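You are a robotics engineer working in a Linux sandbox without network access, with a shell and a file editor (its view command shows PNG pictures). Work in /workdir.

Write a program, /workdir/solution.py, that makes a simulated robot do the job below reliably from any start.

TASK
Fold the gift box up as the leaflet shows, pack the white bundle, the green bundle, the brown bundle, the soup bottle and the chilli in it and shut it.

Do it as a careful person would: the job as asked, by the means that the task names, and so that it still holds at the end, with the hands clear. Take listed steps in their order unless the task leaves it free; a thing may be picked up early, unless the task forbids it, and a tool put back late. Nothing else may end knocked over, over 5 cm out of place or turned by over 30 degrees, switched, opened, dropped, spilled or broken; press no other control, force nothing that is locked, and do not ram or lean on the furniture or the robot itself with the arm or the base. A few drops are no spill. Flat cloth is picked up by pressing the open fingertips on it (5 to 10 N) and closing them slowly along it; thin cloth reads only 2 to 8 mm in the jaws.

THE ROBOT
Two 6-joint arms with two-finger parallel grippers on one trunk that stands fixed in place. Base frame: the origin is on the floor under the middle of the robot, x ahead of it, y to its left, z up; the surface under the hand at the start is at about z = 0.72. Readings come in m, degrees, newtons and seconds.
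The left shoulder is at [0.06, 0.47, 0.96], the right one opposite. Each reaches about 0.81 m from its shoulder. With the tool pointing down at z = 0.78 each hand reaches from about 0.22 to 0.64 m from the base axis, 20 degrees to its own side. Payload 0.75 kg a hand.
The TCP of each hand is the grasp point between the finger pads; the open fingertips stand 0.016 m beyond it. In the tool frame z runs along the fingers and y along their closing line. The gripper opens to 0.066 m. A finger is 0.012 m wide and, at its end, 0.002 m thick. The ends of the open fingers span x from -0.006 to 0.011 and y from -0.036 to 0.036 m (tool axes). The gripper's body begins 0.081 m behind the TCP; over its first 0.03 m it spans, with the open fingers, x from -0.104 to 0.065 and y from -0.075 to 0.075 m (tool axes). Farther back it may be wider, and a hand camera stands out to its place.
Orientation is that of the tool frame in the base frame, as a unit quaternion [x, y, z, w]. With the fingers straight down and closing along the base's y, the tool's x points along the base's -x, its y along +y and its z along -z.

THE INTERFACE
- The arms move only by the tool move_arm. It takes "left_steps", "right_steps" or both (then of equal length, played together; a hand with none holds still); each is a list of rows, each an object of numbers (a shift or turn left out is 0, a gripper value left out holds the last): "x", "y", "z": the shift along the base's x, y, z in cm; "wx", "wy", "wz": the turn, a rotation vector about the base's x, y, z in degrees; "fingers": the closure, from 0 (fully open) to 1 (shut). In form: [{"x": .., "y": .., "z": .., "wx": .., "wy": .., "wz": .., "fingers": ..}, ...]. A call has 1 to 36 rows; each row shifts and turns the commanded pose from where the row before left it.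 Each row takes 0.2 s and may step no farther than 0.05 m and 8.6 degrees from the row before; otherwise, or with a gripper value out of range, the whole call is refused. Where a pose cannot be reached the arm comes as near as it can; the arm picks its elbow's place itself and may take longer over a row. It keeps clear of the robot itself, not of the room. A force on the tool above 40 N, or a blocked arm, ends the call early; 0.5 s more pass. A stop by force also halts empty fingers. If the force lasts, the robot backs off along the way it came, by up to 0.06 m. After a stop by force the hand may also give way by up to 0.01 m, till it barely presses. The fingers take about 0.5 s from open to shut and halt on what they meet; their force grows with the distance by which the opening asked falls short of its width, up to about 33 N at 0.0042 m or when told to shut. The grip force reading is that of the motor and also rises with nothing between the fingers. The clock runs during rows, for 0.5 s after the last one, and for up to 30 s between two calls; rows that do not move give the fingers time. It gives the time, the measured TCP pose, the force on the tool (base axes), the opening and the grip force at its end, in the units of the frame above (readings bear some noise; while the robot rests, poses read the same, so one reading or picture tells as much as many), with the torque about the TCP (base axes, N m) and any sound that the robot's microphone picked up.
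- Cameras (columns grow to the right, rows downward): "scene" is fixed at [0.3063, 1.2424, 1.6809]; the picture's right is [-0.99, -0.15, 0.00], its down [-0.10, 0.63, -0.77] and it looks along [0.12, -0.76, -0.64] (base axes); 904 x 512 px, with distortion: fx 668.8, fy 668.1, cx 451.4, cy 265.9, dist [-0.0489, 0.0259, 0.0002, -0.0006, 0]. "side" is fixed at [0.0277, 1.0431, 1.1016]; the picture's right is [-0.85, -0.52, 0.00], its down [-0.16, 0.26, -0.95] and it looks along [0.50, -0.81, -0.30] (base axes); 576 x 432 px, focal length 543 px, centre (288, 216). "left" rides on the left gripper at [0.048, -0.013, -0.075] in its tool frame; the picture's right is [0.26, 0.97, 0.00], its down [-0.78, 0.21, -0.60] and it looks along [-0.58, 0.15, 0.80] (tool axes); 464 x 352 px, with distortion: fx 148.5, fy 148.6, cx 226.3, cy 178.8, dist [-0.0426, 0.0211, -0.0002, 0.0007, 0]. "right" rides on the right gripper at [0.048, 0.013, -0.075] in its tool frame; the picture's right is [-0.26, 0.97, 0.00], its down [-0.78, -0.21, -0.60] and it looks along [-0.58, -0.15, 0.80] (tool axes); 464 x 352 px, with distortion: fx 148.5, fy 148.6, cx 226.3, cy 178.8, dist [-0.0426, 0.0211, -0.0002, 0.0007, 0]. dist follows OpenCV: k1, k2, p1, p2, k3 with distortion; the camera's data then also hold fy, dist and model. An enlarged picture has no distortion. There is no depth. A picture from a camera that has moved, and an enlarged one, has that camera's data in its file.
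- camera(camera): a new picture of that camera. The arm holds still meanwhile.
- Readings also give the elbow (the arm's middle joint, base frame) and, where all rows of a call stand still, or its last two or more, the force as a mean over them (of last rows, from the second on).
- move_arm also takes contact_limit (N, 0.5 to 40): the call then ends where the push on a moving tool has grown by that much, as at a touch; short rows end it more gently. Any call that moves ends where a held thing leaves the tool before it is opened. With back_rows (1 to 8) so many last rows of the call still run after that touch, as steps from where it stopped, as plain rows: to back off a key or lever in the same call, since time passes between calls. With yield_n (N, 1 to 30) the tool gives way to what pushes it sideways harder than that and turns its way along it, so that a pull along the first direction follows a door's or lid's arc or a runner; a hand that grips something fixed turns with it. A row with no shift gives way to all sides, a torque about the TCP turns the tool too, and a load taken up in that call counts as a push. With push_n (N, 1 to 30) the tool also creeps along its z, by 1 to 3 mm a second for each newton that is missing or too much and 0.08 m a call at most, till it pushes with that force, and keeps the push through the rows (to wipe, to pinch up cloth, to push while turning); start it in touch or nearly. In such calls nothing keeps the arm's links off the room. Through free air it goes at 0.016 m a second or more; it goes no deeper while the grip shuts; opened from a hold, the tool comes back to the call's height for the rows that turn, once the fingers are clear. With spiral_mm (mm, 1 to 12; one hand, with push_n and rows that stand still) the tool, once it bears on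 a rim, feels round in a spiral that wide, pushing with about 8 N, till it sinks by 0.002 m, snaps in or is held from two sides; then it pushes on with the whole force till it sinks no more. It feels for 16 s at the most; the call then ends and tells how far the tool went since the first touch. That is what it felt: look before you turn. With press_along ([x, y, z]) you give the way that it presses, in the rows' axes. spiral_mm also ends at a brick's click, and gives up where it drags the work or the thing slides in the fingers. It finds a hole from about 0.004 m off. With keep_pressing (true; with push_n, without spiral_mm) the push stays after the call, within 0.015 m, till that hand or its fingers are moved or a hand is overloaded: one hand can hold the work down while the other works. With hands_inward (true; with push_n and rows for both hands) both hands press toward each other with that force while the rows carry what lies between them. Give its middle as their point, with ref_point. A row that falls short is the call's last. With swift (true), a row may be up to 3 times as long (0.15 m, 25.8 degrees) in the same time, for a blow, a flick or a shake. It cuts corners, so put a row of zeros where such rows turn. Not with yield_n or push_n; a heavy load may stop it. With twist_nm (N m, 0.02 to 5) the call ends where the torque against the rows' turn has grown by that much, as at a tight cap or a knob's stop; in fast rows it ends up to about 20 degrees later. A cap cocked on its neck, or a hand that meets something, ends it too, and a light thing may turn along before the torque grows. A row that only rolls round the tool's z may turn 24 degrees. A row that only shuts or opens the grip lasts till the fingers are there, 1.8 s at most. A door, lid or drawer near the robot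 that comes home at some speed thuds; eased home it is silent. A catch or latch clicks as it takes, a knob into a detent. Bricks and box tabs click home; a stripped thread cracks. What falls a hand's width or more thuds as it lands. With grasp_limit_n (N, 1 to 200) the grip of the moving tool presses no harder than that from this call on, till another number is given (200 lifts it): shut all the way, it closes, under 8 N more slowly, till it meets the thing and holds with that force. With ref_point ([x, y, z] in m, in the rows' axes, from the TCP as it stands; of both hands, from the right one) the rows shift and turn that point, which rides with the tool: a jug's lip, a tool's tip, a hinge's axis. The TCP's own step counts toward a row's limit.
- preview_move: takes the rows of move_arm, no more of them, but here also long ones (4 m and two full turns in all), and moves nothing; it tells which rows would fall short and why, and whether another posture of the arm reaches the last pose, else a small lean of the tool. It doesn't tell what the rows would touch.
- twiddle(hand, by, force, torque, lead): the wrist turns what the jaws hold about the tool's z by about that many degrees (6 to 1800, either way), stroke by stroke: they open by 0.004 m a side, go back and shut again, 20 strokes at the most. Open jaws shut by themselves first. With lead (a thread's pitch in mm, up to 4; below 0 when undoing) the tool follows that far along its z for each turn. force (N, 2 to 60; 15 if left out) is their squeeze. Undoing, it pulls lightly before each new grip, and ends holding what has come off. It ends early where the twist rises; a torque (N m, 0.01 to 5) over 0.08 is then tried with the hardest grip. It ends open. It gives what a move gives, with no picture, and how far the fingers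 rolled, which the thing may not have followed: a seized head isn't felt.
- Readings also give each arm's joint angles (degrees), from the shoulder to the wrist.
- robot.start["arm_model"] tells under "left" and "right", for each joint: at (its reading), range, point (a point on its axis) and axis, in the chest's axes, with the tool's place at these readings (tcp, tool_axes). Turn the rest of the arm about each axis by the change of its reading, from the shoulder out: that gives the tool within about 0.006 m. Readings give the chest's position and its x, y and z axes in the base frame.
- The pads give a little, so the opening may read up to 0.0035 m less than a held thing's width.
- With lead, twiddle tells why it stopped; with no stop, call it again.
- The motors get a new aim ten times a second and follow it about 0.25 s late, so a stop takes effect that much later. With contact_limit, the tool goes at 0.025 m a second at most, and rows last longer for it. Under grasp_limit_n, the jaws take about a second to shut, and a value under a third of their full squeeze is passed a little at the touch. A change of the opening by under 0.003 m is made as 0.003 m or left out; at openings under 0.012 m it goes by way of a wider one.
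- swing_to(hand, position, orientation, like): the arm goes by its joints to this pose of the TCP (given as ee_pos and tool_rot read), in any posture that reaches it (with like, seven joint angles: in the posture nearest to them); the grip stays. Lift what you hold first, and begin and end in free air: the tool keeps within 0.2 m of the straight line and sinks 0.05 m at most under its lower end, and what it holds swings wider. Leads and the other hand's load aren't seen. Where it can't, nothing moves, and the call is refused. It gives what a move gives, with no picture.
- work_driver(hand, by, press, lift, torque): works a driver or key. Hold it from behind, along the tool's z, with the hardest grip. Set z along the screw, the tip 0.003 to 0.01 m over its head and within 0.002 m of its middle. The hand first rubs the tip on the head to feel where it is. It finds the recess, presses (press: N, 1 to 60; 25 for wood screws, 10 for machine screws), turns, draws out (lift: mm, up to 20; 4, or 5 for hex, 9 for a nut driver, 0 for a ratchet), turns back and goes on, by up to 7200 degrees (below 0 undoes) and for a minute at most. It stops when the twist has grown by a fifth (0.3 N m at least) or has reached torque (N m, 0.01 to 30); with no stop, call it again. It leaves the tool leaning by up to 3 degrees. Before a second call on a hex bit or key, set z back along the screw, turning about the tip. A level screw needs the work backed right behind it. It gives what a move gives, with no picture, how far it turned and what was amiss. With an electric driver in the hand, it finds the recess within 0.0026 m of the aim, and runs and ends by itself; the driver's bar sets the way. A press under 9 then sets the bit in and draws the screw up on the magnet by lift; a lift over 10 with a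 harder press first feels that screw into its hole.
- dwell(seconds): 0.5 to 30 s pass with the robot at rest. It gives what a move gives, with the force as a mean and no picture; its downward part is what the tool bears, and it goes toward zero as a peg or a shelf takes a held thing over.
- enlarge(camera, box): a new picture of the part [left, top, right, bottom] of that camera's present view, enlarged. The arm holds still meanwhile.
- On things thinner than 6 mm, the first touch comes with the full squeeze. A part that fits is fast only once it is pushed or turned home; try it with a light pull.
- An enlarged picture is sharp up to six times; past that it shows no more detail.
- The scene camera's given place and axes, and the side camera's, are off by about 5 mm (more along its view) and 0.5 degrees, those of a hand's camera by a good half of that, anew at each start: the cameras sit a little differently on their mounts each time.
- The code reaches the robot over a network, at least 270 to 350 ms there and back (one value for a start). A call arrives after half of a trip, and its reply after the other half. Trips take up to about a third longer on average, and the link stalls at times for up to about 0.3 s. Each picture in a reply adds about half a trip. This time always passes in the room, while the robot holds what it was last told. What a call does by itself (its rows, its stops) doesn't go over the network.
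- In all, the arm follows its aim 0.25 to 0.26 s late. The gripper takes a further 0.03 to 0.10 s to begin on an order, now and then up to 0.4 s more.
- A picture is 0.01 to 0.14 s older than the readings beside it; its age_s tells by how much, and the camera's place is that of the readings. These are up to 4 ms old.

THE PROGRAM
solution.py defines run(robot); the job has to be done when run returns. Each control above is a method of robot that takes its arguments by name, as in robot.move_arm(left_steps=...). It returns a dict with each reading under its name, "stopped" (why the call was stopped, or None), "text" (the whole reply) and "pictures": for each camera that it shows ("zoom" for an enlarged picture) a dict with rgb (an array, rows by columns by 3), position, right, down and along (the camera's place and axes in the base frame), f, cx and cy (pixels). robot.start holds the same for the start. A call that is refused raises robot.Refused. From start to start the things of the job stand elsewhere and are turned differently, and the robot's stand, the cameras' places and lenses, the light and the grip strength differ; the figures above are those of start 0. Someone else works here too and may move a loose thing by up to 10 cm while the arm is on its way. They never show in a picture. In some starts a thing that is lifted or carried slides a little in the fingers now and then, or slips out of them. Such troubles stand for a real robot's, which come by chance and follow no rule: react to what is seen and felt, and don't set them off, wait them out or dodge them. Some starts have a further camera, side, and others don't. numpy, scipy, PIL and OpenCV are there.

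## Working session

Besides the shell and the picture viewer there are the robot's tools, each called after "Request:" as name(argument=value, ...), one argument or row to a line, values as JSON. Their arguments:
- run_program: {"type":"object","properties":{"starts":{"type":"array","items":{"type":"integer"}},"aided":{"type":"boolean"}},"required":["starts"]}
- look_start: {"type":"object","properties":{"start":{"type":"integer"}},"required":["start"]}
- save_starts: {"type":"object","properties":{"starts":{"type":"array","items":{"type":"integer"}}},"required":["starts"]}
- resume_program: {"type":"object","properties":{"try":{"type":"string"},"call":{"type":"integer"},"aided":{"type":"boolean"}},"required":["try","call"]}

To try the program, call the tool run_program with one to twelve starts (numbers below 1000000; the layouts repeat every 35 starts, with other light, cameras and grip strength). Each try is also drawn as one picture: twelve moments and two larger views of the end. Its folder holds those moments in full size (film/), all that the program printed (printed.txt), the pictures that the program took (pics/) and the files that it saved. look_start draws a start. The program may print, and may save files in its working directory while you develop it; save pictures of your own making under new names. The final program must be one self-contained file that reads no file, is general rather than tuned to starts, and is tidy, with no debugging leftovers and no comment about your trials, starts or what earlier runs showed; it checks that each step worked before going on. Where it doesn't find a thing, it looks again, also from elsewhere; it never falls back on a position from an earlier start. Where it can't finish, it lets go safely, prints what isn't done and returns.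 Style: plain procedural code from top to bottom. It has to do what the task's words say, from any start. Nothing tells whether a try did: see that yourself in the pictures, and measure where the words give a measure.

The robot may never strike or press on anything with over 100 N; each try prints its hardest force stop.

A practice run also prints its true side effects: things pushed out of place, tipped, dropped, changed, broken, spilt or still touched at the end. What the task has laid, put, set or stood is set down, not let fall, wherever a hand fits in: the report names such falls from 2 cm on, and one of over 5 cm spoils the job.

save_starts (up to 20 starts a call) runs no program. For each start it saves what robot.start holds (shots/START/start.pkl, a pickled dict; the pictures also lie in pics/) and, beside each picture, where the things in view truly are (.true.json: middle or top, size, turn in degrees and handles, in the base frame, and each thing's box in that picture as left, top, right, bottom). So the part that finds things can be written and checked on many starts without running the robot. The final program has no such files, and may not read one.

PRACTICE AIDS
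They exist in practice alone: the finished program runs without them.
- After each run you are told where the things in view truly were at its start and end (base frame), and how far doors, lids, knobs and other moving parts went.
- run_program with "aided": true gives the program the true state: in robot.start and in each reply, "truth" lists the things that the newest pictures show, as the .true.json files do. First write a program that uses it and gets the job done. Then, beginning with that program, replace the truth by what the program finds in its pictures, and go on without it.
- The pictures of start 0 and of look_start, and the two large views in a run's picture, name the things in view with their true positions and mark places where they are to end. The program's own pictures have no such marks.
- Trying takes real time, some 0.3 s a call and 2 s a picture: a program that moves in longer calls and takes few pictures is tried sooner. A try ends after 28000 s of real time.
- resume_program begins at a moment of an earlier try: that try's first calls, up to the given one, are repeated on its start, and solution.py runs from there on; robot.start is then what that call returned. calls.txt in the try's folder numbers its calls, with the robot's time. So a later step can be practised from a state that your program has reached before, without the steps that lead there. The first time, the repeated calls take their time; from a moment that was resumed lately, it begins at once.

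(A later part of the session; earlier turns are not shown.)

Request:
run_program(
  starts=[25032,26041,27030,28030,29013,30018,31019,32003,33022,34009,35031,36020],
)

```text
start 25032: the program ran to its end; ended at 2090 s after 940 calls; force stops 0; side effects: none; picture: runs/099_start25032/film.png
truly, at the start (base frame, m): gift box middle [0.378, 0.171, 0.721], turned -6.0 degrees; white bundle middle [0.377, -0.069, 0.73], turned -6.0 degrees; gift box inside top [0.378, 0.173, 0.723], turned -6.0 degrees; green bundle middle [0.509, -0.294, 0.73], turned 177.0 degrees; brown bundle middle [0.586, -0.085, 0.73], turned -17.0 degrees; soup bottle middle [0.607, -0.234, 0.732], turned 180.0 degrees; chilli middle [0.43, -0.197, 0.733], turned -16.0 degrees; gift box front wall middle [0.366, 0.064, 0.721], turned to -0.0 degrees (shut 90.0, open 0.0); gift box wall top middle [0.363, 0.034, 0.721], turned to -0.0 degrees (shut 90.0, open 0.0); gift box inner wall middle [0.36, 0.005, 0.721], turned to -0.0 degrees (shut 90.0, open 0.0); gift box left front ear middle [0.239, 0.078, 0.721], turned to -0.0 degrees (shut 90.0, open 0.0); gift box left side middle [0.25, 0.185, 0.721], turned to -0.0 degrees (shut 90.0, open 0.0); gift box right front ear middle [0.494, 0.051, 0.721], turned to -0.0 degrees (shut 90.0, open 0.0); gift box right side middle [0.505, 0.158, 0.721], turned to 0.0 degrees (shut 90.0, open 0.0); gift box back wall middle [0.389, 0.279, 0.721], turned to -0.0 degrees (shut 90.0, open 0.0); gift box left back ear middle [0.262, 0.292, 0.721], turned to 0.0 degrees (shut 90.0, open 0.0)
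truly, at the end (base frame, m): gift box middle [0.408, -0.061, 0.721], turned -2.0 degrees; white bundle middle [0.405, -0.106, 0.733], turned -1.0 degrees; gift box inside top [0.408, -0.06, 0.723], turned -2.0 degrees; green bundle middle [0.403, -0.081, 0.733], turned 179.0 degrees; brown bundle middle [0.406, -0.049, 0.733], turned -2.0 degrees; soup bottle middle [0.435, -0.014, 0.735], turned -2.0 degrees; chilli middle [0.357, -0.01, 0.736], turned -109.0 degrees; gift box wall top middle [0.405, -0.14, 0.775], turned to 86.3 degrees (shut 90.0, open 0.0); gift box front wall middle [0.405, -0.143, 0.748], turned to 89.5 degrees (shut 90.0, open 0.0); gift box left front ear middle [0.333, -0.138, 0.748], turned to 89.6 degrees (shut 90.0, open 0.0); gift box inner wall middle [0.406, -0.136, 0.749], turned to 92.9 degrees (shut 90.0, open 0.0); gift box lid flap middle [0.406, -0.132, 0.747], turned to 88.1 degrees (shut 90.0, open 0.0); gift box right front ear middle [0.478, -0.142, 0.748], turned to 89.6 degrees (shut 90.0, open 0.0); gift box lid middle [0.408, -0.056, 0.772], turned to 92.1 degrees (shut 90.0, open 0.0); gift box left lid wing middle [0.311, -0.056, 0.751], turned to 90.9 degrees (shut 90.0, open 0.0); gift box left side middle [0.306, -0.058, 0.748], turned to 89.5 degrees (shut 90.0, open 0.0)
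truly, parts that move: gift box front wall turns from 90 (shut) to 0 (open) degrees: -0 at the start, -0.1 to 90.5 on the way, 89.5 at the end; gift box wall top turns from 90 (shut) to 0 (open) degrees: -0 at the start, -0.2 to 97.2 on the way, 86.3 at the end; gift box inner wall turns from 90 (shut) to 0 (open) degrees: -0 at the start, -0 to 110.2 on the way, 92.9 at the end; gift box left front ear turns from 90 (shut) to 0 (open) degrees: -0 at the start, -56.4 to 161.3 on the way, 89.6 at the end; gift box left side turns from 90 (shut) to 0 (open) degrees: -0 at the start, -0 to 154 on the way, 89.5 at the end; gift box right front ear turns from 90 (shut) to 0 (open) degrees: -0 at the start, -77 to 155.4 on the way, 89.6 at the end; gift box right side turns from 90 (shut) to 0 (open) degrees: 0 at the start, 0 to 160.5 on the way, 89.4 at the end; gift box back wall turns from 90 (shut) to 0 (open) degrees: -0 at the start, -0.8 to 90.5 on the way, 89.8 at the end
The box is folded, packed and shut.

start 26041: the program ran to its end; ended at 1833 s after 782 calls; force stops 0; side effects: gift noodles was dropped, not set down; white bundle was let fall 7 cm into its place; picture: runs/099_start26041/film.png
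truly, at the start (base frame, m): gift box middle [0.391, 0.119, 0.721], turned 34.0 degrees; white bundle middle [0.344, -0.133, 0.73], turned -35.0 degrees; gift box inside top [0.39, 0.12, 0.723], turned 34.0 degrees; green bundle middle [0.52, -0.347, 0.73], turned 162.0 degrees; brown bundle middle [0.357, -0.35, 0.73], turned -126.0 degrees; soup bottle middle [0.595, -0.113, 0.732], turned -170.0 degrees; chilli middle [0.611, -0.191, 0.733], turned -2.0 degrees; gift box left side middle [0.285, 0.047, 0.721], turned to 0.0 degrees (shut 90.0, open 0.0); gift box left front ear middle [0.346, -0.042, 0.721], turned to -0.0 degrees (shut 90.0, open 0.0); gift box front wall middle [0.452, 0.03, 0.721], turned to -0.0 degrees (shut 90.0, open 0.0); gift box wall top middle [0.469, 0.005, 0.721], turned to -0.0 degrees (shut 90.0, open 0.0); gift box inner wall middle [0.486, -0.019, 0.721], turned to -0.0 degrees (shut 90.0, open 0.0); gift box left back ear middle [0.225, 0.135, 0.721], turned to 0.0 degrees (shut 90.0, open 0.0); gift box back wall middle [0.33, 0.208, 0.721], turned to -0.0 degrees (shut 90.0, open 0.0); gift box right side middle [0.497, 0.191, 0.721], turned to 0.0 degrees (shut 90.0, open 0.0); gift box right front ear middle [0.557, 0.102, 0.721], turned to -0.0 degrees (shut 90.0, open 0.0)
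truly, at the end (base frame, m): gift box middle [0.402, -0.063, 0.721], turned -2.0 degrees; white bundle middle [0.397, -0.111, 0.733], turned -2.0 degrees; gift box inside top [0.402, -0.061, 0.723], turned -2.0 degrees; green bundle middle [0.402, -0.081, 0.733], turned 179.0 degrees; brown bundle middle [0.401, -0.05, 0.733], turned -2.0 degrees; soup bottle middle [0.432, -0.015, 0.735], turned 179.0 degrees; chilli middle [0.35, -0.012, 0.736], turned 145.0 degrees; gift box wall top middle [0.399, -0.141, 0.775], turned to 88.7 degrees (shut 90.0, open 0.0); gift box front wall middle [0.399, -0.145, 0.748], turned to 89.5 degrees (shut 90.0, open 0.0); gift box left front ear middle [0.327, -0.139, 0.748], turned to 89.6 degrees (shut 90.0, open 0.0); gift box inner wall middle [0.399, -0.138, 0.749], turned to 90.6 degrees (shut 90.0, open 0.0); gift box lid flap middle [0.4, -0.133, 0.746], turned to 86.2 degrees (shut 90.0, open 0.0); gift box right front ear middle [0.472, -0.143, 0.748], turned to 89.6 degrees (shut 90.0, open 0.0); gift box lid middle [0.402, -0.057, 0.771], turned to 93.7 degrees (shut 90.0, open 0.0); gift box left side middle [0.3, -0.06, 0.748], turned to 89.7 degrees (shut 90.0, open 0.0); gift box left lid wing middle [0.305, -0.056, 0.751], turned to 90.2 degrees (shut 90.0, open 0.0)
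truly, parts that move: gift box left side turns from 90 (shut) to 0 (open) degrees: 0 at the start, 0 to 155.6 on the way, 89.7 at the end; gift box left front ear turns from 90 (shut) to 0 (open) degrees: -0 at the start, -61.4 to 156.3 on the way, 89.6 at the end; gift box front wall turns from 90 (shut) to 0 (open) degrees: -0 at the start, -0.1 to 90.5 on the way, 89.5 at the end; gift box wall top turns from 90 (shut) to 0 (open) degrees: -0 at the start, -0.2 to 97.2 on the way, 88.7 at the end; gift box inner wall turns from 90 (shut) to 0 (open) degrees: -0 at the start, -0 to 109.5 on the way, 90.6 at the end; gift box left back ear turns from 90 (shut) to 0 (open) degrees: 0 at the start, -61.4 to 159.5 on the way, 89.5 at the end; gift box back wall turns from 90 (shut) to 0 (open) degrees: -0 at the start, -0.6 to 90.5 on the way, 88.7 at the end; gift box right side turns from 90 (shut) to 0 (open) degrees: 0 at the start, 0 to 160.5 on the way, 89.6 at the end
The box is folded, packed and shut.

start 27030: the program ran to its end; ended at 2002 s after 850 calls; force stops 0; side effects: none; picture: runs/099_start27030/film.png
truly, at the start (base frame, m): gift box middle [0.427, 0.309, 0.721], turned 25.0 degrees; white bundle middle [0.28, -0.221, 0.73], turned 15.0 degrees; gift box inside top [0.426, 0.31, 0.723], turned 25.0 degrees; green bundle middle [0.405, 0.035, 0.73], turned 3.0 degrees; brown bundle middle [0.552, 0.058, 0.73], turned -78.0 degrees; soup bottle middle [0.384, -0.113, 0.732], turned -160.0 degrees; chilli middle [0.536, -0.145, 0.733], turned 108.0 degrees; gift box left front ear middle [0.357, 0.157, 0.721], turned to -0.0 degrees (shut 90.0, open 0.0); gift box left side middle [0.311, 0.254, 0.721], turned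 to 0.0 degrees (shut 90.0, open 0.0); gift box front wall middle [0.473, 0.211, 0.721], turned to -0.0 degrees (shut 90.0, open 0.0); gift box wall top middle [0.486, 0.184, 0.721], turned to -0.0 degrees (shut 90.0, open 0.0); gift box inner wall middle [0.498, 0.157, 0.721], turned to -0.0 degrees (shut 90.0, open 0.0); gift box left back ear middle [0.265, 0.351, 0.721], turned to 0.0 degrees (shut 90.0, open 0.0); gift box back wall middle [0.381, 0.406, 0.721], turned to -0.0 degrees (shut 90.0, open 0.0); gift box right front ear middle [0.588, 0.266, 0.721], turned to -0.0 degrees (shut 90.0, open 0.0); gift box right side middle [0.543, 0.363, 0.721], turned to 0.0 degrees (shut 90.0, open 0.0)
truly, at the end (base frame, m): gift box middle [0.401, -0.063, 0.721], turned -1.0 degrees; white bundle middle [0.4, -0.11, 0.733], turned 180.0 degrees; gift box inside top [0.401, -0.061, 0.723], turned -1.0 degrees; green bundle middle [0.401, -0.081, 0.733], turned 179.0 degrees; brown bundle middle [0.399, -0.052, 0.733], turned -2.0 degrees; soup bottle middle [0.43, -0.016, 0.735], turned -2.0 degrees; chilli middle [0.348, -0.01, 0.736], turned 137.0 degrees; gift box wall top middle [0.4, -0.141, 0.774], turned to 91.5 degrees (shut 90.0, open 0.0); gift box front wall middle [0.4, -0.144, 0.748], turned to 89.5 degrees (shut 90.0, open 0.0); gift box left front ear middle [0.328, -0.14, 0.748], turned to 89.6 degrees (shut 90.0, open 0.0); gift box inner wall middle [0.4, -0.137, 0.748], turned to 87.7 degrees (shut 90.0, open 0.0); gift box lid flap middle [0.4, -0.134, 0.746], turned to 87.0 degrees (shut 90.0, open 0.0); gift box right front ear middle [0.472, -0.142, 0.748], turned to 89.6 degrees (shut 90.0, open 0.0); gift box lid middle [0.401, -0.057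, 0.771], turned to 93.1 degrees (shut 90.0, open 0.0); gift box left side middle [0.3, -0.061, 0.748], turned to 89.5 degrees (shut 90.0, open 0.0); gift box left lid wing middle [0.305, -0.058, 0.751], turned to 90.7 degrees (shut 90.0, open 0.0)
truly, parts that move: gift box left front ear turns from 90 (shut) to 0 (open) degrees: -0 at the start, -69.9 to 155.1 on the way, 89.6 at the end; gift box left side turns from 90 (shut) to 0 (open) degrees: 0 at the start, 0 to 158.2 on the way, 89.5 at the end; gift box front wall turns from 90 (shut) to 0 (open) degrees: -0 at the start, -0.1 to 90.5 on the way, 89.5 at the end; gift box wall top turns from 90 (shut) to 0 (open) degrees: -0 at the start, -0.2 to 97.9 on the way, 91.5 at the end; gift box inner wall turns from 90 (shut) to 0 (open) degrees: -0 at the start, -0 to 110.2 on the way, 87.7 at the end; gift box left back ear turns from 90 (shut) to 0 (open) degrees: 0 at the start, -69.8 to 157.7 on the way, 89.6 at the end; gift box back wall turns from 90 (shut) to 0 (open) degrees: -0 at the start, -0.3 to 90.5 on the way, 89.3 at the end; gift box right front ear turns from 90 (shut) to 0 (open) degrees: -0 at the start, -76.9 to 156 on the way, 89.6 at the end
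The box is folded, packed and shut.

start 28030: the program ran to its end; ended at 1887 s after 832 calls; force stops 0; side effects: none; picture: runs/099_start28030/film.png
truly, at the start (base frame, m): gift box middle [0.344, 0.232, 0.721], turned -7.0 degrees; white bundle middle [0.494, -0.122, 0.73], turned -1.0 degrees; gift box inside top [0.344, 0.234, 0.723], turned -7.0 degrees; green bundle middle [0.324, -0.028, 0.73], turned -11.0 degrees; brown bundle middle [0.228, -0.24, 0.73], turned -76.0 degrees; soup bottle middle [0.453, -0.254, 0.732], turned 150.0 degrees; chilli middle [0.573, -0.056, 0.733], turned 136.0 degrees; gift box front wall middle [0.33, 0.125, 0.721], turned to -0.0 degrees (shut 90.0, open 0.0); gift box wall top middle [0.326, 0.095, 0.721], turned to -0.0 degrees (shut 90.0, open 0.0); gift box inner wall middle [0.322, 0.066, 0.721], turned to -0.0 degrees (shut 90.0, open 0.0); gift box left front ear middle [0.203, 0.142, 0.721], turned to -0.0 degrees (shut 90.0, open 0.0); gift box left side middle [0.216, 0.249, 0.721], turned to 0.0 degrees (shut 90.0, open 0.0); gift box right front ear middle [0.457, 0.11, 0.721], turned to -0.0 degrees (shut 90.0, open 0.0); gift box right side middle [0.471, 0.216, 0.721], turned to 0.0 degrees (shut 90.0, open 0.0); gift box back wall middle [0.357, 0.34, 0.721], turned to -0.0 degrees (shut 90.0, open 0.0); gift box left back ear middle [0.23, 0.355, 0.721], turned to 0.0 degrees (shut 90.0, open 0.0)
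truly, at the end (base frame, m): gift box middle [0.4, -0.074, 0.721], turned -1.0 degrees; white bundle middle [0.399, -0.122, 0.733], turned 0.0 degrees; gift box inside top [0.4, -0.072, 0.723], turned -1.0 degrees; green bundle middle [0.398, -0.092, 0.733], turned 0.0 degrees; brown bundle middle [0.395, -0.06, 0.733], turned -1.0 degrees; soup bottle middle [0.431, -0.025, 0.735], turned 179.0 degrees; chilli middle [0.347, -0.022, 0.736], turned -78.0 degrees; gift box wall top middle [0.399, -0.152, 0.775], turned to 90.2 degrees (shut 90.0, open 0.0); gift box front wall middle [0.399, -0.156, 0.748], turned to 89.5 degrees (shut 90.0, open 0.0); gift box lid flap middle [0.399, -0.144, 0.753], turned to 87.7 degrees (shut 90.0, open 0.0); gift box inner wall middle [0.399, -0.149, 0.748], turned to 89.0 degrees (shut 90.0, open 0.0); gift box right front ear middle [0.471, -0.153, 0.748], turned to 89.6 degrees (shut 90.0, open 0.0); gift box lid middle [0.4, -0.067, 0.775], turned to 92.0 degrees (shut 90.0, open 0.0); gift box left lid wing middle [0.304, -0.069, 0.755], turned to 92.1 degrees (shut 90.0, open 0.0); gift box left side middle [0.298, -0.072, 0.748], turned to 89.5 degrees (shut 90.0, open 0.0); gift box right lid wing middle [0.496, -0.072, 0.755], turned to 92.7 degrees (shut 90.0, open 0.0)
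truly, parts that move: gift box front wall turns from 90 (shut) to 0 (open) degrees: -0 at the start, -0.1 to 90.5 on the way, 89.5 at the end; gift box wall top turns from 90 (shut) to 0 (open) degrees: -0 at the start, -0.1 to 97.9 on the way, 90.2 at the end; gift box inner wall turns from 90 (shut) to 0 (open) degrees: -0 at the start, -0 to 109.4 on the way, 89 at the end; gift box left front ear turns from 90 (shut) to 0 (open) degrees: -0 at the start, -64.9 to 155.8 on the way, 89.6 at the end; gift box left side turns from 90 (shut) to 0 (open) degrees: 0 at the start, 0 to 156.7 on the way, 89.5 at the end; gift box right front ear turns from 90 (shut) to 0 (open) degrees: -0 at the start, -77.3 to 155.3 on the way, 89.6 at the end; gift box right side turns from 90 (shut) to 0 (open) degrees: 0 at the start, 0 to 160.6 on the way, 89.5 at the end; gift box back wall turns from 90 (shut) to 0 (open) degrees: -0 at the start, -0.4 to 90.5 on the way, 87.6 at the end
The box is folded, packed and shut.

start 29013: the program ran to its end; ended at 1973 s after 859 calls; force stops 0; side effects: none; picture: runs/099_start29013/film.png
truly, at the start (base frame, m): gift box middle [0.407, 0.254, 0.721], turned 37.0 degrees; white bundle middle [0.33, -0.084, 0.73], turned 18.0 degrees; gift box inside top [0.406, 0.255, 0.723], turned 37.0 degrees; green bundle middle [0.305, -0.251, 0.73], turned 93.0 degrees; brown bundle middle [0.427, -0.288, 0.73], turned -92.0 degrees; soup bottle middle [0.491, -0.198, 0.732], turned 103.0 degrees; chilli middle [0.561, -0.101, 0.733], turned -45.0 degrees; gift box left front ear middle [0.368, 0.091, 0.721], turned to -0.0 degrees (shut 90.0, open 0.0); gift box left side middle [0.304, 0.177, 0.721],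 turned to 0.0 degrees (shut 90.0, open 0.0); gift box front wall middle [0.471, 0.167, 0.721], turned to -0.0 degrees (shut 90.0, open 0.0); gift box wall top middle [0.489, 0.143, 0.721], turned to -0.0 degrees (shut 90.0, open 0.0); gift box inner wall middle [0.507, 0.119, 0.721], turned to -0.0 degrees (shut 90.0, open 0.0); gift box left back ear middle [0.24, 0.263, 0.721], turned to 0.0 degrees (shut 90.0, open 0.0); gift box back wall middle [0.342, 0.34, 0.721], turned to -0.0 degrees (shut 90.0, open 0.0); gift box right front ear middle [0.574, 0.244, 0.721], turned to -0.0 degrees (shut 90.0, open 0.0); gift box right side middle [0.51, 0.33, 0.721], turned to 0.0 degrees (shut 90.0, open 0.0)
truly, at the end (base frame, m): gift box middle [0.401, -0.062, 0.721], turned -1.0 degrees; white bundle middle [0.403, -0.107, 0.733], turned 179.0 degrees; gift box inside top [0.401, -0.06, 0.723], turned -1.0 degrees; green bundle middle [0.404, -0.078, 0.733], turned 179.0 degrees; brown bundle middle [0.402, -0.049, 0.733], turned -2.0 degrees; soup bottle middle [0.432, -0.015, 0.735], turned 179.0 degrees; chilli middle [0.35, -0.01, 0.736], turned -16.0 degrees; gift box wall top middle [0.4, -0.141, 0.775], turned to 90.1 degrees (shut 90.0, open 0.0); gift box front wall middle [0.4, -0.144, 0.748], turned to 89.5 degrees (shut 90.0, open 0.0); gift box left front ear middle [0.328, -0.139, 0.748], turned to 89.6 degrees (shut 90.0, open 0.0); gift box inner wall middle [0.4, -0.137, 0.748], turned to 89.1 degrees (shut 90.0, open 0.0); gift box lid flap middle [0.4, -0.132, 0.751], turned to 87.0 degrees (shut 90.0, open 0.0); gift box right front ear middle [0.472, -0.142, 0.748], turned to 89.6 degrees (shut 90.0, open 0.0); gift box lid middle [0.402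, -0.055, 0.774], turned to 92.7 degrees (shut 90.0, open 0.0); gift box left lid wing middle [0.305, -0.056, 0.754], turned to 91.3 degrees (shut 90.0, open 0.0); gift box left side middle [0.3, -0.06, 0.748], turned to 89.9 degrees (shut 90.0, open 0.0)
truly, parts that move: gift box left front ear turns from 90 (shut) to 0 (open) degrees: -0 at the start, -64.2 to 156.5 on the way, 89.6 at the end; gift box left side turns from 90 (shut) to 0 (open) degrees: 0 at the start, 0 to 156.4 on the way, 89.9 at the end; gift box front wall turns from 90 (shut) to 0 (open) degrees: -0 at the start, -0.1 to 90.5 on the way, 89.5 at the end; gift box wall top turns from 90 (shut) to 0 (open) degrees: -0 at the start, -0.1 to 97.3 on the way, 90.1 at the end; gift box inner wall turns from 90 (shut) to 0 (open) degrees: -0 at the start, -0 to 109.9 on the way, 89.1 at the end; gift box left back ear turns from 90 (shut) to 0 (open) degrees: 0 at the start, -64.2 to 159 on the way, 89.5 at the end; gift box back wall turns from 90 (shut) to 0 (open) degrees: -0 at the start, -1.2 to 90.5 on the way, 87.6 at the end; gift box right front ear turns from 90 (shut) to 0 (open) degrees: -0 at the start, -76.4 to 154.5 on the way, 89.6 at the end
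The box is folded, packed and shut.

start 30018: the program ran to its end; ended at 1877 s after 791 calls; force stops 0; side effects: none; picture: runs/099_start30018/film.png
truly, at the start (base frame, m): gift box middle [0.374, 0.226, 0.721], turned 8.0 degrees; white bundle middle [0.309, -0.028, 0.73], turned 0.0 degrees; gift box inside top [0.373, 0.228, 0.723], turned 8.0 degrees; green bundle middle [0.337, -0.135, 0.73], turned -145.0 degrees; brown bundle middle [0.508, -0.278, 0.73], turned -96.0 degrees; soup bottle middle [0.499, -0.037, 0.732], turned -129.0 degrees; chilli middle [0.388, -0.265, 0.733], turned -57.0 degrees; gift box front wall middle [0.389, 0.119, 0.721], turned to -0.0 degrees (shut 90.0, open 0.0); gift box wall top middle [0.393, 0.089, 0.721], turned to -0.0 degrees (shut 90.0, open 0.0); gift box left front ear middle [0.262, 0.101, 0.721], turned to -0.0 degrees (shut 90.0, open 0.0); gift box inner wall middle [0.397, 0.06, 0.721], turned to -0.0 degrees (shut 90.0, open 0.0); gift box left side middle [0.247, 0.208, 0.721], turned to 0.0 degrees (shut 90.0, open 0.0); gift box right front ear middle [0.516, 0.138, 0.721], turned to -0.0 degrees (shut 90.0, open 0.0); gift box back wall middle [0.358, 0.333, 0.721], turned to -0.0 degrees (shut 90.0, open 0.0); gift box right side middle [0.5, 0.244, 0.721], turned to 0.0 degrees (shut 90.0, open 0.0); gift box left back ear middle [0.232, 0.314, 0.721], turned to 0.0 degrees (shut 90.0, open 0.0)
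truly, at the end (base frame, m): gift box middle [0.409, -0.067, 0.721], turned 0.0 degrees; white bundle middle [0.409, -0.111, 0.733], turned -180.0 degrees; gift box inside top [0.409, -0.065, 0.723], turned 0.0 degrees; green bundle middle [0.411, -0.084, 0.733], turned 0.0 degrees; brown bundle middle [0.408, -0.055, 0.733], turned -1.0 degrees; soup bottle middle [0.44, -0.019, 0.735], turned -1.0 degrees; chilli middle [0.356, -0.014, 0.736], turned 3.0 degrees; gift box wall top middle [0.409, -0.145, 0.774], turned to 90.6 degrees (shut 90.0, open 0.0); gift box front wall middle [0.409, -0.148, 0.748], turned to 89.5 degrees (shut 90.0, open 0.0); gift box left front ear middle [0.337, -0.144, 0.748], turned to 89.6 degrees (shut 90.0, open 0.0); gift box inner wall middle [0.409, -0.141, 0.748], turned to 88.6 degrees (shut 90.0, open 0.0); gift box lid flap middle [0.409, -0.137, 0.747], turned to 86.6 degrees (shut 90.0, open 0.0); gift box right front ear middle [0.481, -0.145, 0.748], turned to 89.6 degrees (shut 90.0, open 0.0); gift box lid middle [0.41, -0.06, 0.772], turned to 93.3 degrees (shut 90.0, open 0.0); gift box left side middle [0.308, -0.066, 0.748], turned to 89.6 degrees (shut 90.0, open 0.0); gift box left lid wing middle [0.313, -0.062, 0.751], turned to 92.5 degrees (shut 90.0, open 0.0)
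truly, parts that move: gift box front wall turns from 90 (shut) to 0 (open) degrees: -0 at the start, -0.1 to 90.5 on the way, 89.5 at the end; gift box wall top turns from 90 (shut) to 0 (open) degrees: -0 at the start, -0.2 to 97.7 on the way, 90.6 at the end; gift box left front ear turns from 90 (shut) to 0 (open) degrees: -0 at the start, -68.1 to 156.1 on the way, 89.6 at the end; gift box inner wall turns from 90 (shut) to 0 (open) degrees: -0 at the start, -0 to 109.5 on the way, 88.6 at the end; gift box left side turns from 90 (shut) to 0 (open) degrees: 0 at the start, 0 to 157.7 on the way, 89.6 at the end; gift box right front ear turns from 90 (shut) to 0 (open) degrees: -0 at the start, -77.3 to 153.6 on the way, 89.6 at the end; gift box back wall turns from 90 (shut) to 0 (open) degrees: -0 at the start, -0.3 to 90.5 on the way, 88.8 at the end; gift box right side turns from 90 (shut) to 0 (open) degrees: 0 at the start, 0 to 160.6 on the way, 89.5 at the end
The box is folded, packed and shut.

start 31019: the program ran to its end; ended at 2046 s after 872 calls; force stops 0; side effects: none; picture: runs/099_start31019/film.png
truly, at the start (base frame, m): gift box middle [0.399, 0.112, 0.721], turned 15.0 degrees; white bundle middle [0.467, -0.145, 0.73], turned -7.0 degrees; gift box inside top [0.398, 0.113, 0.723], turned 15.0 degrees; green bundle middle [0.341, -0.219, 0.73], turned -3.0 degrees; brown bundle middle [0.313, -0.306, 0.73], turned 2.0 degrees; soup bottle middle [0.552, -0.236, 0.732], turned 88.0 degrees; chilli middle [0.517, -0.355, 0.733], turned 4.0 degrees; gift box front wall middle [0.427, 0.007, 0.721], turned to -0.0 degrees (shut 90.0, open 0.0); gift box wall top middle [0.435, -0.022, 0.721], turned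 to -0.0 degrees (shut 90.0, open 0.0); gift box left side middle [0.275, 0.078, 0.721], turned to 0.0 degrees (shut 90.0, open 0.0); gift box right side middle [0.522, 0.145, 0.721], turned to 0.0 degrees (shut 90.0, open 0.0); gift box back wall middle [0.37, 0.216, 0.721], turned to -0.0 degrees (shut 90.0, open 0.0); gift box inner wall middle [0.442, -0.05, 0.721], turned to -0.0 degrees (shut 90.0, open 0.0); gift box left front ear middle [0.303, -0.026, 0.721], turned to -0.0 degrees (shut 90.0, open 0.0); gift box right front ear middle [0.55, 0.041, 0.721], turned to -0.0 degrees (shut 90.0, open 0.0); gift box left back ear middle [0.247, 0.182, 0.721], turned to 0.0 degrees (shut 90.0, open 0.0)
truly, at the end (base frame, m): gift box middle [0.406, -0.063, 0.721], turned 0.0 degrees; white bundle middle [0.409, -0.109, 0.733], turned 0.0 degrees; gift box inside top [0.406, -0.061, 0.723], turned 0.0 degrees; green bundle middle [0.406, -0.084, 0.733], turned 0.0 degrees; brown bundle middle [0.408, -0.052, 0.733], turned -1.0 degrees; soup bottle middle [0.438, -0.014, 0.735], turned -180.0 degrees; chilli middle [0.353, -0.013, 0.736], turned 94.0 degrees; gift box wall top middle [0.406, -0.141, 0.775], turned to 89.4 degrees (shut 90.0, open 0.0); gift box left front ear middle [0.334, -0.141, 0.748], turned to 89.6 degrees (shut 90.0, open 0.0); gift box front wall middle [0.406, -0.145, 0.748], turned to 89.5 degrees (shut 90.0, open 0.0); gift box inner wall middle [0.406, -0.138, 0.749], turned to 89.8 degrees (shut 90.0, open 0.0); gift box lid flap middle [0.406, -0.134, 0.746], turned to 86.9 degrees (shut 90.0, open 0.0); gift box right front ear middle [0.478, -0.141, 0.748], turned to 89.6 degrees (shut 90.0, open 0.0); gift box lid middle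 [0.406, -0.057, 0.771], turned to 93.1 degrees (shut 90.0, open 0.0); gift box left side middle [0.304, -0.063, 0.748], turned to 89.5 degrees (shut 90.0, open 0.0); gift box left lid wing middle [0.31, -0.06, 0.751], turned to 92.2 degrees (shut 90.0, open 0.0)
truly, parts that move: gift box front wall turns from 90 (shut) to 0 (open) degrees: -0 at the start, -0.1 to 90.5 on the way, 89.5 at the end; gift box wall top turns from 90 (shut) to 0 (open) degrees: -0 at the start, -0.2 to 97.6 on the way, 89.4 at the end; gift box left side turns from 90 (shut) to 0 (open) degrees: 0 at the start, 0 to 146.6 on the way, 89.5 at the end; gift box right side turns from 90 (shut) to 0 (open) degrees: 0 at the start, 0 to 160.5 on the way, 89.5 at the end; gift box back wall turns from 90 (shut) to 0 (open) degrees: -0 at the start, -0.2 to 90.5 on the way, 89.3 at the end; gift box inner wall turns from 90 (shut) to 0 (open) degrees: -0 at the start, -0 to 109.5 on the way, 89.8 at the end; gift box left front ear turns from 90 (shut) to 0 (open) degrees: -0 at the start, -27.9 to 153.7 on the way, 89.6 at the end; gift box right front ear turns from 90 (shut) to 0 (open) degrees: -0 at the start, -77.1 to 154.3 on the way, 89.6 at the end
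The box is folded, packed and shut.

start 32003: the program ran to its end; ended at 1978 s after 822 calls; force stops 0; side effects: none; picture: runs/099_start32003/film.png
truly, at the start (base frame, m): gift box middle [0.381, 0.266, 0.721], turned 14.0 degrees; white bundle middle [0.307, -0.016, 0.73], turned 3.0 degrees; gift box inside top [0.381, 0.268, 0.723], turned 14.0 degrees; green bundle middle [0.351, -0.13, 0.73], turned 13.0 degrees; brown bundle middle [0.518, -0.241, 0.73], turned 20.0 degrees; soup bottle middle [0.581, -0.023, 0.732], turned -36.0 degrees; chilli middle [0.517, -0.121, 0.733], turned -148.0 degrees; gift box left front ear middle [0.282, 0.132, 0.721], turned to -0.0 degrees (shut 90.0, open 0.0); gift box front wall middle [0.407, 0.161, 0.721], turned to -0.0 degrees (shut 90.0, open 0.0); gift box wall top middle [0.414, 0.132, 0.721], turned to -0.0 degrees (shut 90.0, open 0.0); gift box left side middle [0.257, 0.236, 0.721], turned to 0.0 degrees (shut 90.0, open 0.0); gift box inner wall middle [0.421, 0.103, 0.721], turned to -0.0 degrees (shut 90.0, open 0.0); gift box left back ear middle [0.232, 0.341, 0.721], turned to 0.0 degrees (shut 90.0, open 0.0); gift box right front ear middle [0.531, 0.192, 0.721], turned to -0.0 degrees (shut 90.0, open 0.0); gift box back wall middle [0.356, 0.371, 0.721], turned to -0.0 degrees (shut 90.0, open 0.0); gift box right side middle [0.506, 0.296, 0.721], turned to 0.0 degrees (shut 90.0, open 0.0)
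truly, at the end (base frame, m): gift box middle [0.394, -0.057, 0.721], turned -1.0 degrees; white bundle middle [0.392, -0.108, 0.734], turned 179.0 degrees; gift box inside top [0.394, -0.055, 0.723], turned -1.0 degrees; green bundle middle [0.391, -0.072, 0.733], turned 179.0 degrees; brown bundle middle [0.392, -0.042, 0.733], turned 179.0 degrees; soup bottle middle [0.423, -0.006, 0.735], turned -1.0 degrees; chilli middle [0.344, -0.003, 0.736], turned -121.0 degrees; gift box wall top middle [0.393, -0.135, 0.775], turned to 87.2 degrees (shut 90.0, open 0.0); gift box front wall middle [0.393, -0.138, 0.748], turned to 89.5 degrees (shut 90.0, open 0.0); gift box left front ear middle [0.32, -0.134, 0.748], turned to 89.6 degrees (shut 90.0, open 0.0); gift box inner wall middle [0.393, -0.131, 0.749], turned to 92.0 degrees (shut 90.0, open 0.0); gift box lid flap middle [0.393, -0.128, 0.746], turned to 87.9 degrees (shut 90.0, open 0.0); gift box right front ear middle [0.465, -0.136, 0.748], turned to 89.6 degrees (shut 90.0, open 0.0); gift box lid middle [0.394, -0.052, 0.771], turned to 92.3 degrees (shut 90.0, open 0.0); gift box left lid wing middle [0.297, -0.052, 0.751], turned to 89.9 degrees (shut 90.0, open 0.0); gift box left side middle [0.293, -0.055, 0.748], turned to 89.8 degrees (shut 90.0, open 0.0)
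truly, parts that move: gift box left front ear turns from 90 (shut) to 0 (open) degrees: -0 at the start, -57.7 to 155.4 on the way, 89.6 at the end; gift box front wall turns from 90 (shut) to 0 (open) degrees: -0 at the start, -0.1 to 90.5 on the way, 89.5 at the end; gift box wall top turns from 90 (shut) to 0 (open) degrees: -0 at the start, -0.3 to 96.7 on the way, 87.2 at the end; gift box left side turns from 90 (shut) to 0 (open) degrees: 0 at the start, 0 to 154.4 on the way, 89.8 at the end; gift box inner wall turns from 90 (shut) to 0 (open) degrees: -0 at the start, -0 to 110.5 on the way, 92 at the end; gift box left back ear turns from 90 (shut) to 0 (open) degrees: 0 at the start, -57.6 to 159.6 on the way, 89.6 at the end; gift box right front ear turns from 90 (shut) to 0 (open) degrees: -0 at the start, -74.8 to 157.2 on the way, 89.6 at the end; gift box back wall turns from 90 (shut) to 0 (open) degrees: -0 at the start, -1 to 90.5 on the way, 90 at the end
The box is folded, packed and shut.

start 33022: the program ran to its end; ended at 1988 s after 847 calls; force stops 0; side effects: none; picture: runs/099_start33022/film.png
truly, at the start (base frame, m): gift box middle [0.376, 0.231, 0.721], turned 26.0 degrees; white bundle middle [0.331, -0.019, 0.73], turned 8.0 degrees; gift box inside top [0.376, 0.233, 0.723], turned 26.0 degrees; green bundle middle [0.417, -0.127, 0.73], turned -3.0 degrees; brown bundle middle [0.39, -0.185, 0.73], turned 1.0 degrees; soup bottle middle [0.378, -0.313, 0.732], turned -53.0 degrees; chilli middle [0.548, -0.279, 0.733], turned 20.0 degrees; gift box left front ear middle [0.308, 0.079, 0.721], turned to -0.0 degrees (shut 90.0, open 0.0); gift box front wall middle [0.423, 0.134, 0.721],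 turned to -0.0 degrees (shut 90.0, open 0.0); gift box left side middle [0.261, 0.176, 0.721], turned to 0.0 degrees (shut 90.0, open 0.0); gift box wall top middle [0.436, 0.107, 0.721], turned to -0.0 degrees (shut 90.0, open 0.0); gift box inner wall middle [0.449, 0.08, 0.721], turned to -0.0 degrees (shut 90.0, open 0.0); gift box left back ear middle [0.214, 0.273, 0.721], turned to 0.0 degrees (shut 90.0, open 0.0); gift box right front ear middle [0.538, 0.19, 0.721], turned to -0.0 degrees (shut 90.0, open 0.0); gift box back wall middle [0.329, 0.329, 0.721], turned to -0.0 degrees (shut 90.0, open 0.0); gift box right side middle [0.492, 0.287, 0.721], turned to 0.0 degrees (shut 90.0, open 0.0)
truly, at the end (base frame, m): gift box middle [0.39, -0.068, 0.721], turned -1.0 degrees; white bundle middle [0.389, -0.119, 0.733], turned 179.0 degrees; gift box inside top [0.39, -0.066, 0.723], turned -1.0 degrees; green bundle middle [0.389, -0.086, 0.733], turned -1.0 degrees; brown bundle middle [0.39, -0.056, 0.733], turned 178.0 degrees; soup bottle middle [0.417, -0.02, 0.735], turned -1.0 degrees; chilli middle [0.339, -0.016, 0.736], turned 78.0 degrees; gift box wall top middle [0.388, -0.146, 0.775], turned to 90.2 degrees (shut 90.0, open 0.0); gift box front wall middle [0.388, -0.149, 0.748], turned to 89.5 degrees (shut 90.0, open 0.0); gift box left front ear middle [0.316, -0.144, 0.748], turned to 89.6 degrees (shut 90.0, open 0.0); gift box inner wall middle [0.388, -0.142, 0.748], turned to 89.0 degrees (shut 90.0, open 0.0); gift box lid flap middle [0.388, -0.138, 0.75], turned to 86.6 degrees (shut 90.0, open 0.0); gift box right front ear middle [0.461, -0.147, 0.748], turned to 89.6 degrees (shut 90.0, open 0.0); gift box lid middle [0.39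, -0.06, 0.773], turned to 93.1 degrees (shut 90.0, open 0.0); gift box left lid wing middle [0.294, -0.062, 0.753], turned to 92.0 degrees (shut 90.0, open 0.0); gift box left side middle [0.288, -0.065, 0.748], turned to 89.4 degrees (shut 90.0, open 0.0)
truly, parts that move: gift box left front ear turns from 90 (shut) to 0 (open) degrees: -0 at the start, -63.8 to 153.6 on the way, 89.6 at the end; gift box front wall turns from 90 (shut) to 0 (open) degrees: -0 at the start, -0.1 to 90.5 on the way, 89.5 at the end; gift box left side turns from 90 (shut) to 0 (open) degrees: 0 at the start, 0 to 156.3 on the way, 89.4 at the end; gift box wall top turns from 90 (shut) to 0 (open) degrees: -0 at the start, -0.1 to 97.5 on the way, 90.2 at the end; gift box inner wall turns from 90 (shut) to 0 (open) degrees: -0 at the start, -0 to 110.2 on the way, 89 at the end; gift box left back ear turns from 90 (shut) to 0 (open) degrees: 0 at the start, -63.7 to 157.5 on the way, 89.5 at the end; gift box right front ear turns from 90 (shut) to 0 (open) degrees: -0 at the start, -77.5 to 153.4 on the way, 89.6 at the end; gift box back wall turns from 90 (shut) to 0 (open) degrees: -0 at the start, -0.5 to 90.5 on the way, 87.7 at the end
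The box is folded, packed and shut.

start 34009: the program ran to its end; ended at 1850 s after 804 calls; force stops 0; side effects: none; picture: runs/099_start34009/film.png
truly, at the start (base frame, m): gift box middle [0.332, 0.299, 0.721], turned 10.0 degrees; white bundle middle [0.313, -0.032, 0.73], turned -5.0 degrees; gift box inside top [0.332, 0.301, 0.723], turned 10.0 degrees; green bundle middle [0.618, -0.065, 0.73], turned 162.0 degrees; brown bundle middle [0.306, -0.216, 0.73], turned 64.0 degrees; soup bottle middle [0.443, -0.151, 0.732], turned -24.0 degrees; chilli middle [0.56, -0.175, 0.733], turned -65.0 degrees; gift box front wall middle [0.351, 0.192, 0.721], turned to -0.0 degrees (shut 90.0, open 0.0); gift box wall top middle [0.356, 0.163, 0.721], turned to -0.0 degrees (shut 90.0, open 0.0); gift box inner wall middle [0.361, 0.134, 0.721], turned to -0.0 degrees (shut 90.0, open 0.0); gift box right front ear middle [0.477, 0.215, 0.721], turned to -0.0 degrees (shut 90.0, open 0.0); gift box left front ear middle [0.224, 0.171, 0.721], turned to -0.0 degrees (shut 90.0, open 0.0); gift box right side middle [0.459, 0.321, 0.721], turned to 0.0 degrees (shut 90.0, open 0.0); gift box left side middle [0.206, 0.277, 0.721], turned to -0.0 degrees (shut 90.0, open 0.0); gift box back wall middle [0.314, 0.406, 0.721], turned to -0.0 degrees (shut 90.0, open 0.0); gift box right back ear middle [0.44, 0.427, 0.721], turned to 0.0 degrees (shut 90.0, open 0.0)
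truly, at the end (base frame, m): gift box middle [0.399, -0.062, 0.721], turned 1.0 degrees; white bundle middle [0.399, -0.109, 0.733], turned 2.0 degrees; gift box inside top [0.399, -0.061, 0.723], turned 1.0 degrees; green bundle middle [0.396, -0.084, 0.733], turned -178.0 degrees; brown bundle middle [0.398, -0.051, 0.733], turned 180.0 degrees; soup bottle middle [0.425, -0.014, 0.735], turned 0.0 degrees; chilli middle [0.346, -0.009, 0.736], turned 177.0 degrees; gift box wall top middle [0.4, -0.141, 0.775], turned to 89.4 degrees (shut 90.0, open 0.0); gift box front wall middle [0.4, -0.144, 0.748], turned to 89.5 degrees (shut 90.0, open 0.0); gift box left front ear middle [0.328, -0.142, 0.748], turned to 89.6 degrees (shut 90.0, open 0.0); gift box lid flap middle [0.4, -0.132, 0.754], turned to 87.8 degrees (shut 90.0, open 0.0); gift box inner wall middle [0.4, -0.137, 0.749], turned to 89.8 degrees (shut 90.0, open 0.0); gift box right front ear middle [0.472, -0.14, 0.748], turned to 89.6 degrees (shut 90.0, open 0.0); gift box lid middle [0.399, -0.055, 0.775], turned to 91.8 degrees (shut 90.0, open 0.0); gift box left lid wing middle [0.302, -0.06, 0.755], turned to 92.0 degrees (shut 90.0, open 0.0); gift box left side middle [0.297, -0.064, 0.748], turned to 89.5 degrees (shut 90.0, open 0.0)
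truly, parts that move: gift box front wall turns from 90 (shut) to 0 (open) degrees: -0 at the start, -0.1 to 90.5 on the way, 89.5 at the end; gift box wall top turns from 90 (shut) to 0 (open) degrees: -0 at the start, -0.1 to 97.8 on the way, 89.4 at the end; gift box inner wall turns from 90 (shut) to 0 (open) degrees: -0 at the start, -0 to 110.5 on the way, 89.8 at the end; gift box right front ear turns from 90 (shut) to 0 (open) degrees: -0 at the start, -76.6 to 154 on the way, 89.6 at the end; gift box left front ear turns from 90 (shut) to 0 (open) degrees: -0 at the start, -62.5 to 154.9 on the way, 89.6 at the end; gift box right side turns from 90 (shut) to 0 (open) degrees: 0 at the start, 0 to 160.4 on the way, 89.5 at the end; gift box left side turns from 90 (shut) to 0 (open) degrees: -0 at the start, -0 to 155.9 on the way, 89.5 at the end; gift box back wall turns from 90 (shut) to 0 (open) degrees: -0 at the start, -0.2 to 90.5 on the way, 87.6 at the end
The box is folded, packed and shut.

start 35031: the program ran to its end; ended at 1925 s after 834 calls; force stops 0; side effects: none; picture: runs/099_start35031/film.png
truly, at the start (base frame, m): gift box middle [0.377, 0.341, 0.721], turned 23.0 degrees; white bundle middle [0.361, 0.042, 0.73], turned 7.0 degrees; gift box inside top [0.376, 0.342, 0.723], turned 23.0 degrees; green bundle middle [0.436, -0.029, 0.73], turned 4.0 degrees; brown bundle middle [0.383, -0.158, 0.73], turned 89.0 degrees; soup bottle middle [0.547, 0.072, 0.732], turned -156.0 degrees; chilli middle [0.507, -0.11, 0.733], turned -9.0 degrees; gift box front wall middle [0.419, 0.241, 0.721], turned to -0.0 degrees (shut 90.0, open 0.0); gift box back wall middle [0.335, 0.44, 0.721], turned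 to -0.0 degrees (shut 90.0, open 0.0); gift box right side middle [0.495, 0.391, 0.721], turned to 0.0 degrees (shut 90.0, open 0.0); gift box wall top middle [0.431, 0.213, 0.721], turned to -0.0 degrees (shut 90.0, open 0.0); gift box left side middle [0.259, 0.29, 0.721], turned to 0.0 degrees (shut 90.0, open 0.0); gift box right front ear middle [0.537, 0.292, 0.721], turned to -0.0 degrees (shut 90.0, open 0.0); gift box right back ear middle [0.453, 0.49, 0.721], turned to 0.0 degrees (shut 90.0, open 0.0); gift box inner wall middle [0.442, 0.186, 0.721], turned to -0.0 degrees (shut 90.0, open 0.0); gift box left front ear middle [0.301, 0.192, 0.721], turned to -0.0 degrees (shut 90.0, open 0.0)
truly, at the end (base frame, m): gift box middle [0.408, -0.066, 0.721], turned -1.0 degrees; white bundle middle [0.407, -0.113, 0.733], turned 179.0 degrees; gift box inside top [0.408, -0.065, 0.723], turned -1.0 degrees; green bundle middle [0.407, -0.081, 0.733], turned 179.0 degrees; brown bundle middle [0.409, -0.052, 0.733], turned 177.0 degrees; soup bottle middle [0.437, -0.016, 0.735], turned -2.0 degrees; chilli middle [0.356, -0.014, 0.736], turned -100.0 degrees; gift box wall top middle [0.406, -0.145, 0.775], turned to 89.5 degrees (shut 90.0, open 0.0); gift box front wall middle [0.406, -0.148, 0.748], turned to 89.5 degrees (shut 90.0, open 0.0); gift box left front ear middle [0.334, -0.143, 0.748], turned to 89.6 degrees (shut 90.0, open 0.0); gift box inner wall middle [0.406, -0.141, 0.748], turned to 89.7 degrees (shut 90.0, open 0.0); gift box lid flap middle [0.407, -0.136, 0.753], turned to 87.4 degrees (shut 90.0, open 0.0); gift box right front ear middle [0.479, -0.146, 0.748], turned to 89.6 degrees (shut 90.0, open 0.0); gift box lid middle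 [0.408, -0.059, 0.775], turned to 92.3 degrees (shut 90.0, open 0.0); gift box left lid wing middle [0.312, -0.061, 0.754], turned to 92.2 degrees (shut 90.0, open 0.0); gift box left side middle [0.306, -0.065, 0.748], turned to 89.5 degrees (shut 90.0, open 0.0)
truly, parts that move: gift box front wall turns from 90 (shut) to 0 (open) degrees: -0 at the start, -0.1 to 90.5 on the way, 89.5 at the end; gift box back wall turns from 90 (shut) to 0 (open) degrees: -0 at the start, -0.7 to 90.5 on the way, 87.6 at the end; gift box right side turns from 90 (shut) to 0 (open) degrees: 0 at the start, 0 to 160.5 on the way, 89.5 at the end; gift box wall top turns from 90 (shut) to 0 (open) degrees: -0 at the start, -0.4 to 97.2 on the way, 89.5 at the end; gift box left side turns from 90 (shut) to 0 (open) degrees: 0 at the start, 0 to 156.5 on the way, 89.5 at the end; gift box right front ear turns from 90 (shut) to 0 (open) degrees: -0 at the start, -77.1 to 155.1 on the way, 89.6 at the end; gift box right back ear turns from 90 (shut) to 0 (open) degrees: 0 at the start, -77 to 154.2 on the way, 89.5 at the end; gift box inner wall turns from 90 (shut) to 0 (open) degrees: -0 at the start, -0 to 109.4 on the way, 89.7 at the end
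The box is folded, packed and shut.

start 36020: the program ran to its end; ended at 1819 s after 766 calls; force stops 0; side effects: none; picture: runs/099_start36020/film.png
truly, at the start (base frame, m): gift box middle [0.366, 0.239, 0.721], turned -19.0 degrees; white bundle middle [0.366, -0.008, 0.73], turned -3.0 degrees; gift box inside top [0.366, 0.24, 0.723], turned -19.0 degrees; green bundle middle [0.356, -0.128, 0.73], turned -17.0 degrees; brown bundle middle [0.46, -0.283, 0.73], turned 4.0 degrees; soup bottle middle [0.307, -0.263, 0.732], turned 98.0 degrees; chilli middle [0.502, -0.169, 0.733], turned -173.0 degrees; gift box front wall middle [0.33, 0.137, 0.721], turned to -0.0 degrees (shut 90.0, open 0.0); gift box wall top middle [0.32, 0.108, 0.721], turned to -0.0 degrees (shut 90.0, open 0.0); gift box right front ear middle [0.451, 0.095, 0.721], turned to -0.0 degrees (shut 90.0, open 0.0); gift box right side middle [0.487, 0.197, 0.721], turned to 0.0 degrees (shut 90.0, open 0.0); gift box inner wall middle [0.31, 0.081, 0.721], turned to -0.0 degrees (shut 90.0, open 0.0); gift box left front ear middle [0.209, 0.18, 0.721], turned to -0.0 degrees (shut 90.0, open 0.0); gift box back wall middle [0.401, 0.341, 0.721], turned to -0.0 degrees (shut 90.0, open 0.0); gift box left side middle [0.245, 0.281, 0.721], turned to 0.0 degrees (shut 90.0, open 0.0); gift box right back ear middle [0.522, 0.298, 0.721], turned to 0.0 degrees (shut 90.0, open 0.0)
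truly, at the end (base frame, m): gift box middle [0.409, -0.066, 0.721], turned -1.0 degrees; white bundle middle [0.41, -0.108, 0.733], turned -1.0 degrees; gift box inside top [0.409, -0.064, 0.723], turned -1.0 degrees; green bundle middle [0.402, -0.08, 0.733], turned -2.0 degrees; brown bundle middle [0.411, -0.052, 0.733], turned 178.0 degrees; soup bottle middle [0.436, -0.017, 0.735], turned -180.0 degrees; chilli middle [0.356, -0.015, 0.736], turned -114.0 degrees; gift box wall top middle [0.408, -0.144, 0.774], turned to 91.5 degrees (shut 90.0, open 0.0); gift box front wall middle [0.408, -0.148, 0.748], turned to 89.5 degrees (shut 90.0, open 0.0); gift box left front ear middle [0.335, -0.143, 0.748], turned to 89.6 degrees (shut 90.0, open 0.0); gift box inner wall middle [0.408, -0.141, 0.748], turned to 87.7 degrees (shut 90.0, open 0.0); gift box lid flap middle [0.408, -0.137, 0.746], turned to 86.5 degrees (shut 90.0, open 0.0); gift box right front ear middle [0.48, -0.146, 0.748], turned to 89.6 degrees (shut 90.0, open 0.0); gift box lid middle [0.409, -0.06, 0.771], turned to 93.5 degrees (shut 90.0, open 0.0); gift box left side middle [0.307, -0.064, 0.748], turned to 89.6 degrees (shut 90.0, open 0.0); gift box left lid wing middle [0.313, -0.061, 0.751], turned to 92.6 degrees (shut 90.0, open 0.0)
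truly, parts that move: gift box front wall turns from 90 (shut) to 0 (open) degrees: -0 at the start, -0.1 to 90.5 on the way, 89.5 at the end; gift box wall top turns from 90 (shut) to 0 (open) degrees: -0 at the start, -0.1 to 97.6 on the way, 91.5 at the end; gift box right front ear turns from 90 (shut) to 0 (open) degrees: -0 at the start, -76.9 to 156.7 on the way, 89.6 at the end; gift box right side turns from 90 (shut) to 0 (open) degrees: 0 at the start, 0 to 160.5 on the way, 89.6 at the end; gift box inner wall turns from 90 (shut) to 0 (open) degrees: -0 at the start, -0 to 110.5 on the way, 87.7 at the end; gift box left front ear turns from 90 (shut) to 0 (open) degrees: -0 at the start, -45.9 to 154.7 on the way, 89.6 at the end; gift box back wall turns from 90 (shut) to 0 (open) degrees: -0 at the start, -1.2 to 90.5 on the way, 89 at the end; gift box left side turns from 90 (shut) to 0 (open) degrees: 0 at the start, 0 to 151.1 on the way, 89.6 at the end
The box is folded, packed and shut.
```

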